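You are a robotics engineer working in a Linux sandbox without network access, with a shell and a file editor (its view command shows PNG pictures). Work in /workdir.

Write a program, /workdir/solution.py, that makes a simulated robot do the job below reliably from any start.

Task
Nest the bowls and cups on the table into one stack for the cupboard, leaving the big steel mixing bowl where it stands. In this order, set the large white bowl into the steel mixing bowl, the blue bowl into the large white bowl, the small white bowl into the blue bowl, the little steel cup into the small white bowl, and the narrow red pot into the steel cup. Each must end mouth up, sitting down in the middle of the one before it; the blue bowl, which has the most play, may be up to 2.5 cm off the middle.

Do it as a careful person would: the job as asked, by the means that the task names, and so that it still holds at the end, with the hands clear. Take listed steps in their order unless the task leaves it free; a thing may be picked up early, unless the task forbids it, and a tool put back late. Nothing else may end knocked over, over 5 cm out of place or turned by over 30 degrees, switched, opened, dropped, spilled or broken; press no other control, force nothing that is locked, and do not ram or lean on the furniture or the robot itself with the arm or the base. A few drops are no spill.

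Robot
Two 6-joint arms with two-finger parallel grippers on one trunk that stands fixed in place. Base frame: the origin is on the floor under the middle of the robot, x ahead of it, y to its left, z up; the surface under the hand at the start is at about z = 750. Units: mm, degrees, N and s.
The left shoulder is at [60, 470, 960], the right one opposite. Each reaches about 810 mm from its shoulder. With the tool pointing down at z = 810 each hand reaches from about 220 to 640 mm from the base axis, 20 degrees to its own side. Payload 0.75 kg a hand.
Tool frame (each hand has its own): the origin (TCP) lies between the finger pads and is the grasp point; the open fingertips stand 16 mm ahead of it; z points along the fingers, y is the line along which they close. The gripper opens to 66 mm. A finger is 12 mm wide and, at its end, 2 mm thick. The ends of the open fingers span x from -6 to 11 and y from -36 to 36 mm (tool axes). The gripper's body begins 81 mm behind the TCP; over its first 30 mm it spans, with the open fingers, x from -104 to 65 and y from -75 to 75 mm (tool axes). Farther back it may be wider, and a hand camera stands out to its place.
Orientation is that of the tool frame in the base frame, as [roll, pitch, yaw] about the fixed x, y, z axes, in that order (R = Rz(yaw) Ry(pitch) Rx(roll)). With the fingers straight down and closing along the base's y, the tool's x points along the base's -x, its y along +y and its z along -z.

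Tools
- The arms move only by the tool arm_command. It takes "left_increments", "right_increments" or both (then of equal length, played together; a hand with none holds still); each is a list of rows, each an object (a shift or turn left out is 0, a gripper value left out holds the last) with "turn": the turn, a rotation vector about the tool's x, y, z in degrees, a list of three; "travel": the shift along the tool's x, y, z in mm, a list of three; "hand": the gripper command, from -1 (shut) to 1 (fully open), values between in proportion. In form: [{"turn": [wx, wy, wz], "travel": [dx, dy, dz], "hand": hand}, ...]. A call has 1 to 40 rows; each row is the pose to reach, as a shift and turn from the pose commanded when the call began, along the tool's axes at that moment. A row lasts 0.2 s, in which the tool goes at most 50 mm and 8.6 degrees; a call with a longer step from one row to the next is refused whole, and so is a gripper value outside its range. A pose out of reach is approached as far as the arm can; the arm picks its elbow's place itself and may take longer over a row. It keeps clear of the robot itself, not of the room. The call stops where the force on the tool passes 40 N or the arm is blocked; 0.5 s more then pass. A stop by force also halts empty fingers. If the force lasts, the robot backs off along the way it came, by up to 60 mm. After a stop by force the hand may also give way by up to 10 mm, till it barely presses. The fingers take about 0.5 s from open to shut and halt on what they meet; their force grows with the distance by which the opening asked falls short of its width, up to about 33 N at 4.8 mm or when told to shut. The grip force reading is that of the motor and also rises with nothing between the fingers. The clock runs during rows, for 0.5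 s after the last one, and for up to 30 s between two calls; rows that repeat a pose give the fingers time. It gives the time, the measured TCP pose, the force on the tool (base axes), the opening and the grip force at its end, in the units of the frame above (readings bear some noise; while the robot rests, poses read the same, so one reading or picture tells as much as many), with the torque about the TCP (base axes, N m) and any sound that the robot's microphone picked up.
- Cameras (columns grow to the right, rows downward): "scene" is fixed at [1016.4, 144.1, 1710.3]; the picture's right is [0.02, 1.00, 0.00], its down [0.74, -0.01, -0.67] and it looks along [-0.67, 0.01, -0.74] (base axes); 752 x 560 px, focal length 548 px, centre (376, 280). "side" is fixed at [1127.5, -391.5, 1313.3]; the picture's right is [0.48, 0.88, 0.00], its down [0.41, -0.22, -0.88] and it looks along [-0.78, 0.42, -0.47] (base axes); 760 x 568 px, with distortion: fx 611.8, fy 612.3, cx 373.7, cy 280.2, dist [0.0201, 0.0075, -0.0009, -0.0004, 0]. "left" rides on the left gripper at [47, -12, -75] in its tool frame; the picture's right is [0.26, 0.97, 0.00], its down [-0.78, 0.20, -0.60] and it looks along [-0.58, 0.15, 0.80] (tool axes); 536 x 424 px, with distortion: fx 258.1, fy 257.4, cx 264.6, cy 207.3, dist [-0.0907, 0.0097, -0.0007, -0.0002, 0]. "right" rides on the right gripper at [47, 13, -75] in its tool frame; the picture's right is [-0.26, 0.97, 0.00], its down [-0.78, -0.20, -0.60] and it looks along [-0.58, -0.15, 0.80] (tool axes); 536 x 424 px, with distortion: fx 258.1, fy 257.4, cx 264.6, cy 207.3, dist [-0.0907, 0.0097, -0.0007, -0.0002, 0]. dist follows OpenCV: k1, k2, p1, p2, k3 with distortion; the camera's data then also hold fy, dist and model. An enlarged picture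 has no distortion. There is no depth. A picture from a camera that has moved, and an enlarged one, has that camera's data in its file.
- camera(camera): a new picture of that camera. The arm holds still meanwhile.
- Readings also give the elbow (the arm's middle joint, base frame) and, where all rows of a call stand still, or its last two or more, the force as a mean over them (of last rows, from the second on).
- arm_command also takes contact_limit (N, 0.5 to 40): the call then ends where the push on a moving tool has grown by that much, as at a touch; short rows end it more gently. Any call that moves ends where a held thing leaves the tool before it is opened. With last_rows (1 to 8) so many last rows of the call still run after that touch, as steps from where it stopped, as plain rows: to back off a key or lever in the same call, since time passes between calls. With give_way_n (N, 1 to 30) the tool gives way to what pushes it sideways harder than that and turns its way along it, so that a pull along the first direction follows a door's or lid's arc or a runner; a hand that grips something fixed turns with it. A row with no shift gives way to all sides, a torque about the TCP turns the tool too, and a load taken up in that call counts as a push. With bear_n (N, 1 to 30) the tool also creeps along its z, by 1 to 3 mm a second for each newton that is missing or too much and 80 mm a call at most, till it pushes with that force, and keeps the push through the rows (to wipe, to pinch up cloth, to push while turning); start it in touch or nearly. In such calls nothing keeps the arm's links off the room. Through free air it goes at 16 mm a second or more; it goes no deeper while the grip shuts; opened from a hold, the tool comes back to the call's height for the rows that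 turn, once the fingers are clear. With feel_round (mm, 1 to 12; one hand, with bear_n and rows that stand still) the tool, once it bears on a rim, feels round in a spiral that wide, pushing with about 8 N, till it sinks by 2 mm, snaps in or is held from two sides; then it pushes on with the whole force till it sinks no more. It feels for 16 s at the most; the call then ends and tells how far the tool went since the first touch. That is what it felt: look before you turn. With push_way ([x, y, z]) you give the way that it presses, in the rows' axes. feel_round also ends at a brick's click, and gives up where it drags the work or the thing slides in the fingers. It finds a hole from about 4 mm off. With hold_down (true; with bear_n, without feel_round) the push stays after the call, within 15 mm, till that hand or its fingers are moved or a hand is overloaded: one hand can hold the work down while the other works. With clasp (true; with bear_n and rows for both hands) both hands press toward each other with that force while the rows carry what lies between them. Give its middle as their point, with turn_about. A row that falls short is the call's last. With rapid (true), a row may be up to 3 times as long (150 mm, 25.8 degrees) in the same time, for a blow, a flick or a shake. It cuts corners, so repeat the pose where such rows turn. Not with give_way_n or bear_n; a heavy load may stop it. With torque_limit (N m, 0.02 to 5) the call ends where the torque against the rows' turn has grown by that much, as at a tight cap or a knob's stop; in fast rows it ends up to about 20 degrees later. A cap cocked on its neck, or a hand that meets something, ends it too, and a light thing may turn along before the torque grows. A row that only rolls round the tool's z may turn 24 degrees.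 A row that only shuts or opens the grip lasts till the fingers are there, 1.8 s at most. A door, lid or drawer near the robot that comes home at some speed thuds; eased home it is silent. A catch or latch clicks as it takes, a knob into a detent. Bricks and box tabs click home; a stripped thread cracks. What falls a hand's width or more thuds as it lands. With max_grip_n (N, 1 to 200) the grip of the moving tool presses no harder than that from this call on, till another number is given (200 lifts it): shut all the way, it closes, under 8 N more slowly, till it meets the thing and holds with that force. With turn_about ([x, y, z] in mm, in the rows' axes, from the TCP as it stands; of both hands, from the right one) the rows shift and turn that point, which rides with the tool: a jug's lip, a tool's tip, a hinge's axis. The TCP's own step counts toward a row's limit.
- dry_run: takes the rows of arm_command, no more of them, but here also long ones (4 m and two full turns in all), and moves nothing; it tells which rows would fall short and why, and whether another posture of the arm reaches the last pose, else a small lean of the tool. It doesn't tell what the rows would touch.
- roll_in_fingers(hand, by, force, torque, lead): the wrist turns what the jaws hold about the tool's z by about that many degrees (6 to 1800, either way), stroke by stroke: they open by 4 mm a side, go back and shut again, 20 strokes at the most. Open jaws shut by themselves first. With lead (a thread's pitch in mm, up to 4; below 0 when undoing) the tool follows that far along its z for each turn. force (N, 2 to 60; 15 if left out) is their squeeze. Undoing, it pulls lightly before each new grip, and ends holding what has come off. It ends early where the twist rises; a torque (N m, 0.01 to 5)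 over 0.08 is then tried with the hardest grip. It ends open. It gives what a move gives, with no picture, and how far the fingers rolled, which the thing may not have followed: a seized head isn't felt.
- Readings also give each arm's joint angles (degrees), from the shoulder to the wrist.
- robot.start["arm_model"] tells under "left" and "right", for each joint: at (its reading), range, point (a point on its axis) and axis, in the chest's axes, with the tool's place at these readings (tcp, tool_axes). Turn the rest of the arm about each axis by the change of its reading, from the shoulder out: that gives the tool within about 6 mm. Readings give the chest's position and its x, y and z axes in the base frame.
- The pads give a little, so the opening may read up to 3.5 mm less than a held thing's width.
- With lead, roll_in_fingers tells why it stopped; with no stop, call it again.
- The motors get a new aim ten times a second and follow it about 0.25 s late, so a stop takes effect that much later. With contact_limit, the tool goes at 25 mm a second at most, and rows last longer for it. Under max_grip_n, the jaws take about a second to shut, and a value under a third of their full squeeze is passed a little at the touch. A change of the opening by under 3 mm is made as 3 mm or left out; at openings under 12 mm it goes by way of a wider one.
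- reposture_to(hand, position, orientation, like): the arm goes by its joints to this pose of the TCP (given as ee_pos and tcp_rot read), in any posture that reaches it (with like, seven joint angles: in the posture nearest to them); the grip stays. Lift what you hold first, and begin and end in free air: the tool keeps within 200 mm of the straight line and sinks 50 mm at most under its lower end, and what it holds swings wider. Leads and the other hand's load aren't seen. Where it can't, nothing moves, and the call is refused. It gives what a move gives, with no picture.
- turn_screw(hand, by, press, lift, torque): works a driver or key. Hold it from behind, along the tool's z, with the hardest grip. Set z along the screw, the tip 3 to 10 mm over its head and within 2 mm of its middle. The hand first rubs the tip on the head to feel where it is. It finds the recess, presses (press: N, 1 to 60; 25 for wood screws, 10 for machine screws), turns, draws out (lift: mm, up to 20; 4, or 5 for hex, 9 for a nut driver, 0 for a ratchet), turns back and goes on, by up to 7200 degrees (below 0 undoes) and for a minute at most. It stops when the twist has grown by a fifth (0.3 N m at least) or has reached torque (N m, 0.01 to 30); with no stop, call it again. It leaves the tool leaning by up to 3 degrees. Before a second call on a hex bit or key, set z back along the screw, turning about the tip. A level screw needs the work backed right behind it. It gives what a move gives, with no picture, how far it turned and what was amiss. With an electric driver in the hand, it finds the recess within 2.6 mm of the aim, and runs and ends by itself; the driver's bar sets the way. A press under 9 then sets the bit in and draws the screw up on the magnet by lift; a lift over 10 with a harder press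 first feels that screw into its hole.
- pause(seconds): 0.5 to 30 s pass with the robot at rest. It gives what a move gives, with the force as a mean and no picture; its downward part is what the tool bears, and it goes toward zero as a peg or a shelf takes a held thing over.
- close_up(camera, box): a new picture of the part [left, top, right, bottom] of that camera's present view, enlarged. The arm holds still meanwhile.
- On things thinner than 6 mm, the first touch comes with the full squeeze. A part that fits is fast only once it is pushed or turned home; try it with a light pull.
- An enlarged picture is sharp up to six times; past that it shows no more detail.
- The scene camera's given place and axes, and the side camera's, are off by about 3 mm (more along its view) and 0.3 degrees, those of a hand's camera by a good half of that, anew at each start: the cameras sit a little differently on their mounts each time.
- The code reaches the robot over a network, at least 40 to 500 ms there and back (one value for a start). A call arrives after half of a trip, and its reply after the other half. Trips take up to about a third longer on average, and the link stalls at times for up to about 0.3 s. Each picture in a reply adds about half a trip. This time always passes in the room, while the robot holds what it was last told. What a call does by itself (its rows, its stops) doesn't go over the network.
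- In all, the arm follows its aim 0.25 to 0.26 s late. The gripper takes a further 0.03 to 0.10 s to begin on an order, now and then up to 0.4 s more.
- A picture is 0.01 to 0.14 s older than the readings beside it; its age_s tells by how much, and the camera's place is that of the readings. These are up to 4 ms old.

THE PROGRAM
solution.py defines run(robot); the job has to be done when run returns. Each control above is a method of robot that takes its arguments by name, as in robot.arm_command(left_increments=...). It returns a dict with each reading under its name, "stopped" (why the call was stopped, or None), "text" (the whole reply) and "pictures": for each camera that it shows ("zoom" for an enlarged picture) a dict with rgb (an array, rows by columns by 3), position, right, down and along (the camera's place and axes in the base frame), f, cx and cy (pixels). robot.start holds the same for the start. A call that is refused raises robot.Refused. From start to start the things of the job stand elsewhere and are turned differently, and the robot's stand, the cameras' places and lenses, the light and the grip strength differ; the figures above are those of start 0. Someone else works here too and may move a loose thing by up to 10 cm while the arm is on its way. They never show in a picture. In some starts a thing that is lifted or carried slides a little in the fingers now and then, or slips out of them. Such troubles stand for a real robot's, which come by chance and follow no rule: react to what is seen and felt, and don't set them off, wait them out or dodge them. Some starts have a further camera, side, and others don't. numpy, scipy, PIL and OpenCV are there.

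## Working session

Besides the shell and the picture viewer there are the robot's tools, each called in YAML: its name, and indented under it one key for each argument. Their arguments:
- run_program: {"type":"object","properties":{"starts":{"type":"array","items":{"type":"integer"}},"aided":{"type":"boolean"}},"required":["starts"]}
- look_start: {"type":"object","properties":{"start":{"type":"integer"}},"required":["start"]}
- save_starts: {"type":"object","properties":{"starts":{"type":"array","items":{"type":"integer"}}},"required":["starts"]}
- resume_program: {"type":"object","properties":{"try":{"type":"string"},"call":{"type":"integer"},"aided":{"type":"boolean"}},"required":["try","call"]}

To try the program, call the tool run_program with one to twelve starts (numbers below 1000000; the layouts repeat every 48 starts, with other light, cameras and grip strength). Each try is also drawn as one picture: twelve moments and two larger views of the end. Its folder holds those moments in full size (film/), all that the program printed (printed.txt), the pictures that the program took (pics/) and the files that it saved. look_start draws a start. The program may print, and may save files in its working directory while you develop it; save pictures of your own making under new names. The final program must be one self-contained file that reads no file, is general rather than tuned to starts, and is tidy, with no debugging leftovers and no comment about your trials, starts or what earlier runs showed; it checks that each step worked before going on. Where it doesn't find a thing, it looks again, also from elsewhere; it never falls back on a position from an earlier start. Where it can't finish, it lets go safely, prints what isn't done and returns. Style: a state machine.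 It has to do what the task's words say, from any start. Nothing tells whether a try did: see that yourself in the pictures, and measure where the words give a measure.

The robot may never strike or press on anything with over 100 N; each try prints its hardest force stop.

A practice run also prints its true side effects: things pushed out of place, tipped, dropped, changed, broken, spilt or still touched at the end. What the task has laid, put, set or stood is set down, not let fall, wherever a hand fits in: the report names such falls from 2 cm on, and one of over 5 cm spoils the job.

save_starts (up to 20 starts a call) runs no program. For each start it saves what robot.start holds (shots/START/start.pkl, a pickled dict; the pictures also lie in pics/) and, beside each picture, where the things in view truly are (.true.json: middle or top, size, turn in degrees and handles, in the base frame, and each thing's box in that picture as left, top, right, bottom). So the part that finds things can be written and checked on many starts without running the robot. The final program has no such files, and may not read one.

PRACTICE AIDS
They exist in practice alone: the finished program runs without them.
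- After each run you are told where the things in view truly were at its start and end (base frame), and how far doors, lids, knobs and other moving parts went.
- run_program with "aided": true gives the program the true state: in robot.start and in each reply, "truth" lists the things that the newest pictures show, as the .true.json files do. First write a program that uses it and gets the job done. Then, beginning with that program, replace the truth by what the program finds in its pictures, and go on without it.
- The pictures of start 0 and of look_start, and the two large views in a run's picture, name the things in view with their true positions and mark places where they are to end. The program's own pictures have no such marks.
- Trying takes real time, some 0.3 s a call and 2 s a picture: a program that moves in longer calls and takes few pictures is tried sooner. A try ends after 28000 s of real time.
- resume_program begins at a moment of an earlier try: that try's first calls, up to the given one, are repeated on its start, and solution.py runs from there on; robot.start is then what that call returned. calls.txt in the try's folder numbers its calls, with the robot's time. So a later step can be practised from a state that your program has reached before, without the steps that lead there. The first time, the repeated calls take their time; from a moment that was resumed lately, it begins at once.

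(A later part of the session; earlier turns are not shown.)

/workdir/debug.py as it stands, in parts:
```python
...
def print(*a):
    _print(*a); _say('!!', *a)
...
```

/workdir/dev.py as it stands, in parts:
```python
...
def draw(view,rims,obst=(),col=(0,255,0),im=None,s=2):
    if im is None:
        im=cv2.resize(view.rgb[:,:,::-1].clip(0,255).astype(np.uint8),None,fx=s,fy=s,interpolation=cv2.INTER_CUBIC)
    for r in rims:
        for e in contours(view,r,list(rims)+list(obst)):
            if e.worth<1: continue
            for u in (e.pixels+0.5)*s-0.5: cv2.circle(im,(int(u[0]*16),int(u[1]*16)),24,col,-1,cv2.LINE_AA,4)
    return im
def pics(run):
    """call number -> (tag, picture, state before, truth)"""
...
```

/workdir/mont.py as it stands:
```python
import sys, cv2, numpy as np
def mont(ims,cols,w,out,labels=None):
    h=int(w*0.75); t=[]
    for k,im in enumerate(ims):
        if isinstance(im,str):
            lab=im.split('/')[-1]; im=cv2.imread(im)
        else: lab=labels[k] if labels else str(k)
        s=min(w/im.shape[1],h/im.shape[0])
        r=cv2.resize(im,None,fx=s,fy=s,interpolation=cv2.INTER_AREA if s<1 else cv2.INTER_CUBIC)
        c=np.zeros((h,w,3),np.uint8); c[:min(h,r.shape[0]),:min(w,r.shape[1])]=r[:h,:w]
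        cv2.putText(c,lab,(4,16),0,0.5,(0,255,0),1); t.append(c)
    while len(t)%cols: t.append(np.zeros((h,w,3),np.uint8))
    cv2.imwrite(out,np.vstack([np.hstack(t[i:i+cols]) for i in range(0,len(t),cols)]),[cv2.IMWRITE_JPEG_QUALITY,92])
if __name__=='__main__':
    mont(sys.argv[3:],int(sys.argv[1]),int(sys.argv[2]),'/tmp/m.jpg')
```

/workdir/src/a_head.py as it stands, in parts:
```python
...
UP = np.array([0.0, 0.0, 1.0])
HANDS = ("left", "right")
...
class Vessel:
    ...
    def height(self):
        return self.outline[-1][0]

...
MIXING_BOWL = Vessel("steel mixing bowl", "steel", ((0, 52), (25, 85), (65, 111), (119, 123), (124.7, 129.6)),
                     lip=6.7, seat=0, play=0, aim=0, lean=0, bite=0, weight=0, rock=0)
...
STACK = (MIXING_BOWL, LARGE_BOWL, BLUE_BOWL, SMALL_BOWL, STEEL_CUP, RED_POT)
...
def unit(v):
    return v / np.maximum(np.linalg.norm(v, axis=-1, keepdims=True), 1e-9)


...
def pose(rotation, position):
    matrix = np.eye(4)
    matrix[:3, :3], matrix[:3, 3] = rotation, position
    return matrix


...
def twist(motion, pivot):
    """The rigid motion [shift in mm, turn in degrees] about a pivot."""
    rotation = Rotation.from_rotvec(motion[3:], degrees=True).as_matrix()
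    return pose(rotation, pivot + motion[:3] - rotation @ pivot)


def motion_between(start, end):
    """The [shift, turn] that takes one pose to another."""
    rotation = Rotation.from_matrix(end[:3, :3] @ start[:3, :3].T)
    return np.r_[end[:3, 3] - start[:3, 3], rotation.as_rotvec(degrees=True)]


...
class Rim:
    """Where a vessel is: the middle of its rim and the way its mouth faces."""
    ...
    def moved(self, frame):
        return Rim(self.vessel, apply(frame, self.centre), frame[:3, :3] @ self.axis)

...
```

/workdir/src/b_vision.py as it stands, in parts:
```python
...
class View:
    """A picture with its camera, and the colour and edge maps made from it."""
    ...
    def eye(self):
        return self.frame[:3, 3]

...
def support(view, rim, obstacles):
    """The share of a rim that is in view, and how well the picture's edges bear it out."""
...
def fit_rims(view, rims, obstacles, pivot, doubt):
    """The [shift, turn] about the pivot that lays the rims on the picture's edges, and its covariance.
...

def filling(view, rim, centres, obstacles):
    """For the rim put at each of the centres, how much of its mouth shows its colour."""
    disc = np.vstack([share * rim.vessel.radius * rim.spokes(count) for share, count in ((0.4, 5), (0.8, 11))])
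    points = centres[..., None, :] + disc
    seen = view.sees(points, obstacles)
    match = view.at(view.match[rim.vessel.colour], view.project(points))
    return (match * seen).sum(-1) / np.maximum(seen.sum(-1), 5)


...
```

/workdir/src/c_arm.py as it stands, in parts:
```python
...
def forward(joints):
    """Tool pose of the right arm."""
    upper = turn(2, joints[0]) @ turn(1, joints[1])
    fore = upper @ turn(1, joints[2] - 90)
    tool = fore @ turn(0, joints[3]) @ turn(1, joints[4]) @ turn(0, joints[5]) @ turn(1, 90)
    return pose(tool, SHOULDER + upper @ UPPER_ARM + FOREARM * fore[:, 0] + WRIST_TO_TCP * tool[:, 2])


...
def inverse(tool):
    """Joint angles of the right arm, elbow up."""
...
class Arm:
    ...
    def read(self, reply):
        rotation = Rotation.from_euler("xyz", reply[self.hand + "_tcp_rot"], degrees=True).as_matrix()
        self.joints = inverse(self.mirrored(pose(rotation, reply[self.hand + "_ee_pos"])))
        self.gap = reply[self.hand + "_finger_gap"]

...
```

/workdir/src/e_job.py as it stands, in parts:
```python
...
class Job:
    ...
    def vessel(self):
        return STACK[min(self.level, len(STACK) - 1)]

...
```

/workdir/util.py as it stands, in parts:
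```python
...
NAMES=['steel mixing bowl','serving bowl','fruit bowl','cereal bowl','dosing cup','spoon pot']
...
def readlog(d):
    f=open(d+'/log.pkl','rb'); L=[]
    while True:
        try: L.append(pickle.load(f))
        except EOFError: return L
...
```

View /tmp/m.jpg

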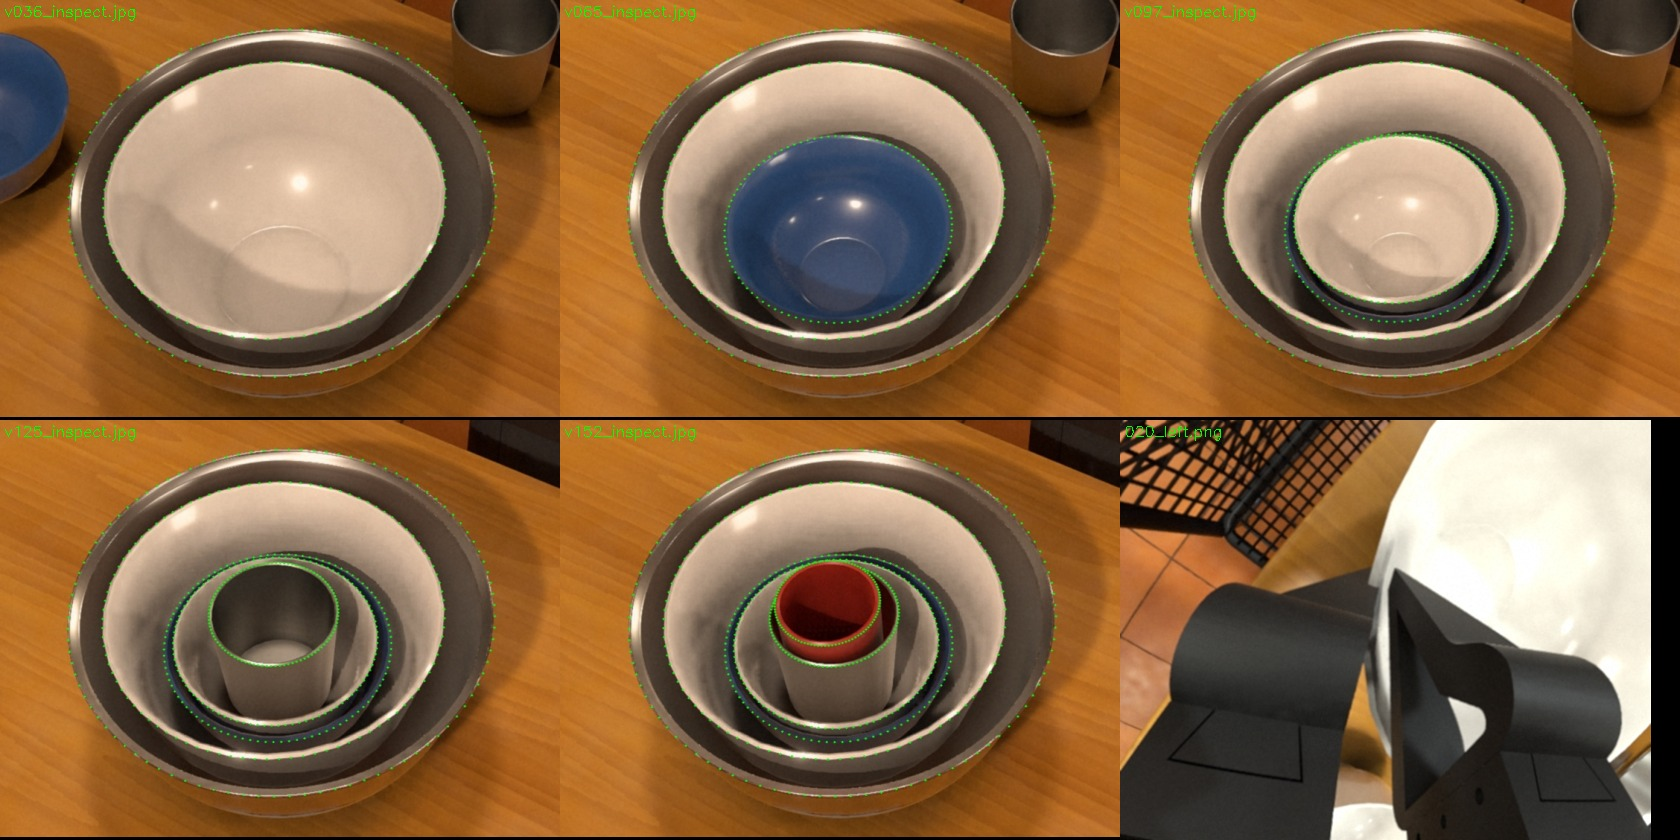

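```bash
cd /workdir && cat > t_force.py <<'E'
from dev import *
rows=[]
for run in sys.argv[1:]:
    prev={}
    for i,(n,tag,k,o) in enumerate([r for r in readlog(run) if r[0]!='state']):
        for h in HANDS:
            if h+'_joint angles' in o:
                q=np.delete(o[h+'_joint angles'],2)
                if h+'_increments' in k and h in prev:
                    F=np.array(o[h+'_contact_force']); M=np.array(o[h+'_torque'])
                    R=Rot.from_euler('xyz',o[h+'_tcp_rot'],degrees=True).as_matrix(); T=pose(R,o[h+'_ee_pos'])
                    if h=='left': m=np.diag([1,-1,1,1]); T=m@T@m; F=F*[1,-1,1]; M=M*[-1,1,-1]
                    j=inverse(T); J=np.array([motion_between(T,forward(j+0.01*e))*100 for e in np.eye(6)])
                    tau=J[:,:3]@F*57.3/1000+J[:,3:]@M
                    rows.append((run[-7:],i,tag,h[0],j,q-prev[h],F,tau))
                prev[h]=q
for r in sorted(rows,key=lambda r:r[4][2])[:45]:
    print(r[0],r[1],r[2],r[3],r[4][1:5].round(),r[5][1:3].round(1),round(np.linalg.norm(r[6])),r[7].round(1))
E
python3 t_force.py runs/010_start1 runs/010_start9 runs/010_start2; python3 - <<'E'
import sys; sys.path.insert(0,'/workdir')
from util import *
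L=[r for r in readlog('/workdir/runs/010_start1') if r[0]!='state']
print(L[56][3]['text']); print([np.round(r['travel'],1).tolist() for r in L[56][2]['right_increments']])
L=[r for r in readlog('/workdir/runs/010_start2') if r[0]!='state']
print(L[51][3]['text'])
E
```

```text
_start1 50 carry r [49. 27. -7. 89.] [ 40.  -71.2] 37 [-1.3  6.5  8.3 -0.1  7.2 -0. ]
_start9 81 lift r [50. 27.  7. 87.] [ -3.6 -19. ] 31 [ 0.9  4.4  6.5 -0.1  6.  -0. ]
_start9 110 carry r [ 52.  27. -19.  94.] [ 32.6 -55.9] 17 [-0.9  1.6  3.   0.2  3.2 -0. ]
_start1 54 lower r [56. 33. -7. 76.] [ 0.2 -0.9] 38 [-0.7  7.   9.3  0.   7.2 -0.1]
_start1 56 lower r [56. 34. -7. 75.] [-0.1  0.9] 35 [-0.5  7.   8.9  0.1  6.7 -0. ]
_start1 53 lower r [55. 34. -7. 76.] [6.2 7.2] 21 [-0.8  2.3  4.7 -0.1  4.6 -0.1]
_start9 122 release r [ 50.  36. -18.  87.] [ 0.  -9.9] 30 [-2.   3.2  6.2  0.2  5.6  0. ]
_start9 66 approach r [49. 37.  5. 83.] [ 74.4 -73.3] 30 [ 0.5  3.2  6.5 -0.1  5.7 -0. ]
_start9 50 carry r [43. 39.  2. 92.] [ 37.3 -62.3] 33 [ 0.3  6.   8.5 -0.1  6.2 -0. ]
_start9 138 carry r [ 44.  40. -17.  83.] [ 49.6 -73.8] 32 [-2.1  4.9  7.8  0.2  6.1  0. ]
_start9 141 lower r [ 44.  42. -16.  81.] [0.  2.6] 36 [ 2.2 -1.5 -6.8 -0.  -6.7  0. ]
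_start9 113 lower r [ 50.  43. -18.  81.] [-2.2 15.9] 34 [ 2.6 -1.1 -6.4  0.  -6.4 -0.1]
_start9 77 grip r [56. 46.  6. 66.] [-0.1 -0.4] 2 [-0.  -0.3 -0.1  0.  -0.2  0.1]
_start9 70 approach r [56. 46.  6. 67.] [ 3.9 -1.1] 21 [ 0.1  1.4  4.7 -0.2  4.3 -0. ]
_start9 71 approach r [56. 46.  7. 66.] [0. 0.] 24 [-0.3 -0.9 -4.7  0.  -4.2  0. ]
_start9 79 lift r [54. 46.  6. 68.] [-1.5  0. ] 18 [-0.5  3.4 -1.2 -0.3 -3.  -0. ]
_start9 73 approach r [56. 46.  6. 66.] [-0.2  0.4] 33 [-1.3 -1.6 -6.7 -0.1 -5.9  0. ]
_start9 75 approach r [56. 46.  6. 66.] [-0.2  0.1] 31 [-0.5 -1.  -6.  -0.1 -5.6 -0. ]
_start9 121 release r [ 50.  46. -19.  78.] [-1.3 -3.7] 9 [ 0.6  5.2  2.5  0.7 -0.3  0. ]
_start9 68 approach r [52. 47.  6. 69.] [ 3.3 10.1] 7 [ 0.1 -3.  -2.4  0.  -0.8 -0. ]
_start9 149 release r [ 43.  48. -15.  75.] [-0.8 -5.2] 7 [ 0.5  4.1  2.2  0.4 -0.1 -0. ]
_start9 116 lower r [ 51.  48. -19.  75.] [ 0.1 -0.9] 27 [-1.5  3.1  6.6  0.3  5.1 -0. ]
_start9 62 release r [41. 49.  2. 84.] [-1.9 -9.5] 8 [-0.9  3.9  2.3 -0.4  0.   0. ]
_start9 118 release r [ 51.  49. -19.  74.] [0.4 0.7] 13 [ 0.5 -5.3 -4.7 -0.4 -2.   0. ]
_start9 115 lower r [ 50.  49. -19.  74.] [0.9 6.2] 14 [-0.8  1.   3.   0.3  2.4 -0. ]
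_start9 120 release r [ 51.  50. -20.  73.] [0.  0.9] 8 [-0.1 -2.6 -2.5 -0.3 -1.1  0. ]
_start9 83 carry r [37. 50.  3. 80.] [-13.8  23.6] 32 [-0.1 -0.3 -6.2  0.2 -5.8 -0. ]
_start9 21 carry l [32. 52.  1. 85.] [ 31.7 -49.5] 31 [0.1 6.3 9.6 0.  6.3 0.1]
_start9 148 release r [ 44.  53. -16.  69.] [-1.1 -3. ] 10 [ 0.6  2.7 -0.1  0.2 -1.6 -0. ]
_start9 143 lower r [ 46.  54. -17.  68.] [ 1.7 11.9] 5 [ 0.9 -2.4 -1.8  0.1 -0.4 -0. ]
_start9 53 lower r [44. 55.  1. 75.] [ 0.8 16.5] 4 [-0.4 -1.1 -1.1 -0.1 -0.2 -0. ]
_start9 145 release r [ 45.  56. -16.  66.] [-0.4  1.4] 25 [ 1.3 -1.7 -5.9 -0.3 -4.5 -0.1]
_start9 147 release r [ 45.  56. -16.  65.] [-0.1  0.7] 21 [ 0.9  0.4 -3.8  0.  -3.5  0. ]
_start9 56 lower r [45. 58.  2. 70.] [-0.3 -0.8] 12 [ 0.2  6.4  3.2  0.1 -0.2  0. ]
_start9 61 release r [43. 58.  2. 72.] [-2.6 -1.4] 8 [-0.1  4.2  2.   0.  -0.3  0. ]
_start9 55 lower r [46. 59.  2. 69.] [2.1 3.7] 7 [ 0.1 -1.4 -2.   0.  -0.8  0. ]
_start9 94 release r [36. 59.  4. 73.] [-3.  -8.8] 8 [ 0.3  3.8  1.9 -0.  -0.3  0. ]
_start9 60 release r [46. 60.  2. 68.] [0. 0.] 9 [-0.2  0.3  2.2 -0.3  1.9 -0.1]
_start9 58 release r [46. 60.  2. 68.] [0.2 1.4] 5 [-0.5 -1.4 -1.3 -0.2 -0.2 -0. ]
_start2 21 carry l [26. 61. -3. 87.] [ 27.8 -42.1] 30 [-0.6  6.   9.6 -0.   5.7  0. ]
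_start9 86 lower r [39. 63.  3. 66.] [ 2.  12.6] 5 [ 0.9 -2.2 -1.7  0.2 -0.1 -0. ]
_start1 21 carry l [24. 66. -2. 80.] [ 27.8 -40.9] 28 [-0.9  5.8  9.4 -0.1  5.3 -0. ]
_start9 88 lower r [41. 66.  4. 60.] [2.5 3.3] 3 [ 0.3 -1.4 -0.6  0.1  0.3  0. ]
_start9 90 release r [42. 67.  4. 58.] [0.6 0.9] 8 [ 0.  -3.4 -3.3 -0.  -1.2 -0.1]
_start9 92 release r [42. 67.  4. 58.] [0.  0.4] 10 [ 0.5 -3.4 -3.9  0.1 -1.7 -0.1]
clock: 106.4
left_ee_pos: [287.9, 552.7, 1086.7]
left_tcp_rot: [174.4, 0.1, 110.1]
left_contact_force: [1.9, -1.7, 1.8]
left_torque: [0.14, 0.06, 0.05]
left_finger_gap: 30.2
left_finger_force: 0.1
left_joint angles: [-19.9, -25.5, 0.0, 109.9, 0.0, 90.0, -89.9]
left_elbow: [-11.0, 444.0, 1256.1]
right_ee_pos: [495.3, -8.1, 891.4]
right_tcp_rot: [-173.1, -15.5, -0.5]
right_contact_force: [-22.9, -25.6, -7.8]
right_torque: [0.14, -0.33, 0.04]
right_finger_gap: 3.6
right_finger_force: 33.2
right_joint angles: [48.9, 55.6, 0.0, 33.9, -7.3, 75.1, -130.7]
right_elbow: [245.2, -257.9, 1079.9]
right joints allow a turn about the tool's z of: [300.0, -40.0]
chest position: [0.0, -0.0, 960.1]
chest axes: [[1.0, 0.0, 0.0], [0.0, 1.0, 0.0], [0.0, 0.0, 1.0]]
stops so far: 1, the hardest at 40 N
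stopped in row 5 (right hand): the force on the tool passed its limit at 40 N (the readings are from after the stop); the commanded pose is now the measured one
[[9.5, -5.5, -26.9], [8.9, -5.2, -24.0], [7.9, -4.6, -19.2], [5.6, -4.6, -12.4], [3.9, -3.7, -4.5], [2.5, -2.9, 2.4], [-9.9, 4.7, 36.6], [-10.7, 5.1, 39.5], [-10.7, 5.1, 39.5]]
clock: 86.5
left_ee_pos: [290.5, 552.7, 1085.0]
left_tcp_rot: [174.5, 0.0, 110.0]
left_contact_force: [4.6, 1.7, 4.7]
left_torque: [-0.01, 0.25, 0.0]
left_finger_gap: 30.4
left_finger_force: 0.1
left_joint angles: [-19.7, -25.1, 0.0, 109.9, 0.0, 89.6, -89.7]
left_elbow: [-9.0, 445.0, 1256.9]
right_ee_pos: [479.3, -260.8, 931.7]
right_tcp_rot: [-161.1, -12.0, -26.1]
right_contact_force: [4.2, 1.9, 2.5]
right_torque: [-0.26, 0.4, 0.06]
right_finger_gap: 0.0
right_finger_force: 19.7
right_joint angles: [25.3, 12.0, 0.0, 102.5, 4.0, 43.4, -132.9]
right_elbow: [169.1, -417.9, 1241.0]
right joints allow a turn about the tool's z of: [300.0, -40.0]
chest position: [0.0, 0.0, 959.9]
chest axes: [[1.0, 0.0, 0.0], [0.0, 1.0, 0.0], [0.0, 0.0, 1.0]]
stopped in row 6 (right hand): the held thing left the tool; the commanded pose is now the measured one
```

View /workdir/runs/010_start1/film.png

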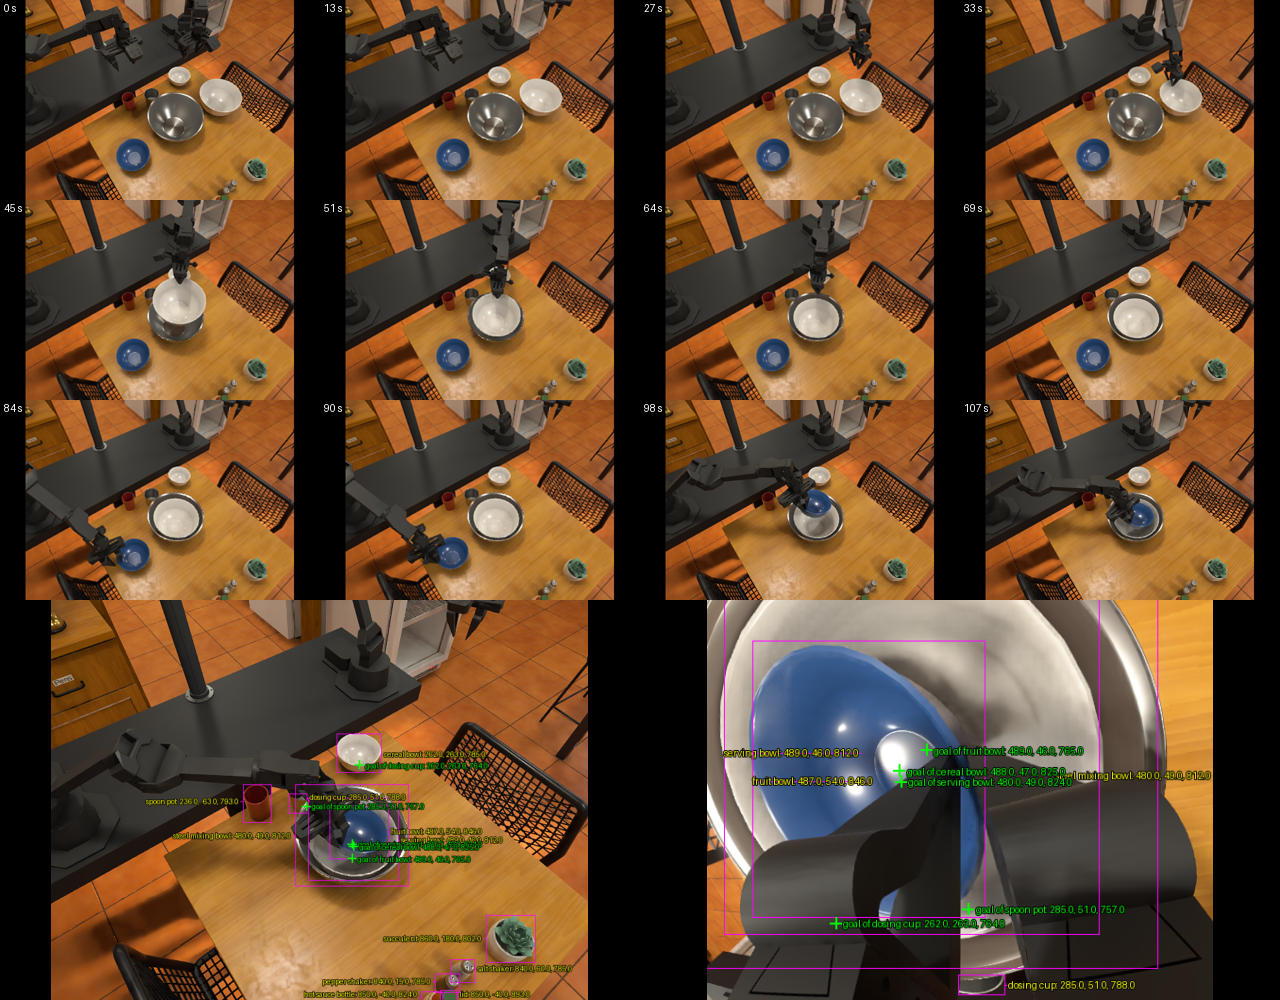

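```bash
cd /workdir
python3 - <<'E'
s=open('src/b_vision.py').read()
s=s.replace('''def filling(view''','''def refit_from_afar(view, rim, obstacles, pivot, spread, tilt):
    """One rim and its support. A far camera tells no depth, so the pivot keeps its height."""
    others = [other for other in obstacles if other.vessel is not rim.vessel]
    motion = fit_rims(view, [rim], others, pivot, np.diag([spread, spread, 5, tilt, tilt, 0]))[0]
    rim, sight = rim.moved(twist(motion, pivot)), rim.centre - view.eye
    return replace(rim, centre=rim.centre - sight * motion[2] / sight[2]), support(view, rim, others)


def filling(view''')
open('src/b_vision.py','w').write(s)
E
cat > /tmp/a.py <<'E'
import sys; sys.path.insert(0,'/workdir')
from dev import *
ims=[]
for run,n in (('runs/010_start9',36),('runs/010_start1',36),('runs/010_start2',None),('runs/010_start9',125),('runs/010_start9',152)):
    P=pics(run)
    if n is None: n=[k for k in P if isinstance(k,int) and P[k][4]=='zoom'][0]
    view=View(P[n][1]); T={t['name']:t for k in P if isinstance(k,int) and k<=n for t in P[k][3] if 'centre' in t}
    rims=[Rim(v,np.array(T[m]['centre'])+UP*v.height/2,UP) for v,m in zip(STACK,NAMES) if abs(T[m]['centre'][0]-480)<30 and abs(T[m]['centre'][1])<90]
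    fit=[]
    for r in rims:
        f,su=refit_from_afar(view,r,fit+rims[len(fit):],r.foot,8,0 if r.vessel.radius>50 else 4); fit.append(f)
        m=fit_rims(view,[r],[],r.foot,np.diag([8,8,5,0,0,0]))[0]
        print(run,r.vessel.name,f.centre-f.axis*f.vessel.height/2-r.centre+UP*r.vessel.height/2,np.degrees(f.axis[:2]),np.round(su,2),'depth',(m[:3]@unit(r.centre-view.eye)).round(1))
        if r.vessel is MIXING_BOWL: g=r.moved(twist(m,r.foot))
    ims.append(draw(view,[g],s=1))
mont(ims[:3],3,650,'/tmp/m.jpg')
E
python3 /tmp/a.py
```

```text
runs/010_start9 steel mixing bowl [ 1.83 -1.89 -0.  ] [0. 0.] [1.  0.9] depth 3.3
runs/010_start9 large white bowl [ 2.53 -1.94  0.  ] [0. 0.] [1. 1.] depth 2.4
runs/010_start1 steel mixing bowl [-9.51 -0.34 -0.  ] [0. 0.] [1.   0.81] depth 6.8
runs/010_start1 large white bowl [-9.32 -0.11  0.  ] [0. 0.] [1. 1.] depth -2.4
runs/010_start2 steel mixing bowl [ 3.18  7.59 -0.  ] [0. 0.] [1.   0.94] depth 4.0
runs/010_start2 large white bowl [3.54 8.57 0.  ] [0. 0.] [1. 1.] depth -3.4
runs/010_start9 steel mixing bowl [ 1.5  -2.12 -0.  ] [0. 0.] [1.  0.9] depth 3.6
runs/010_start9 large white bowl [ 2.61 -1.82  0.  ] [0. 0.] [1. 1.] depth 2.2
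runs/010_start9 blue bowl [ 2.64 -2.22  0.  ] [0. 0.] [1.   0.91] depth 2.6
runs/010_start9 small white bowl [ 2.88 -2.05  0.  ] [0. 0.] [1. 1.] depth 1.3
runs/010_start9 steel cup [ 2.25 -2.37 -0.01] [-1.21 -0.89] [1.   0.99] depth 2.7
runs/010_start9 steel mixing bowl [ 2.01 -1.93 -0.  ] [0. 0.] [1.   0.89] depth 5.3
runs/010_start9 large white bowl [ 2.65 -1.81  0.  ] [0. 0.] [1. 1.] depth 2.1
runs/010_start9 blue bowl [ 2.81 -2.12  0.  ] [0. 0.] [1.   0.98] depth 2.5
runs/010_start9 small white bowl [ 1.97 -2.54  0.  ] [0. 0.] [1.   0.98] depth 0.2
runs/010_start9 steel cup [ 1.14 -3.51 -0.02] [-1.68 -0.46] [0.84 0.93] depth -14.8
runs/010_start9 red pot [ 1.41 -2.41 -0.05] [ 1.27 -2.41] [1. 1.] depth 3.4
```

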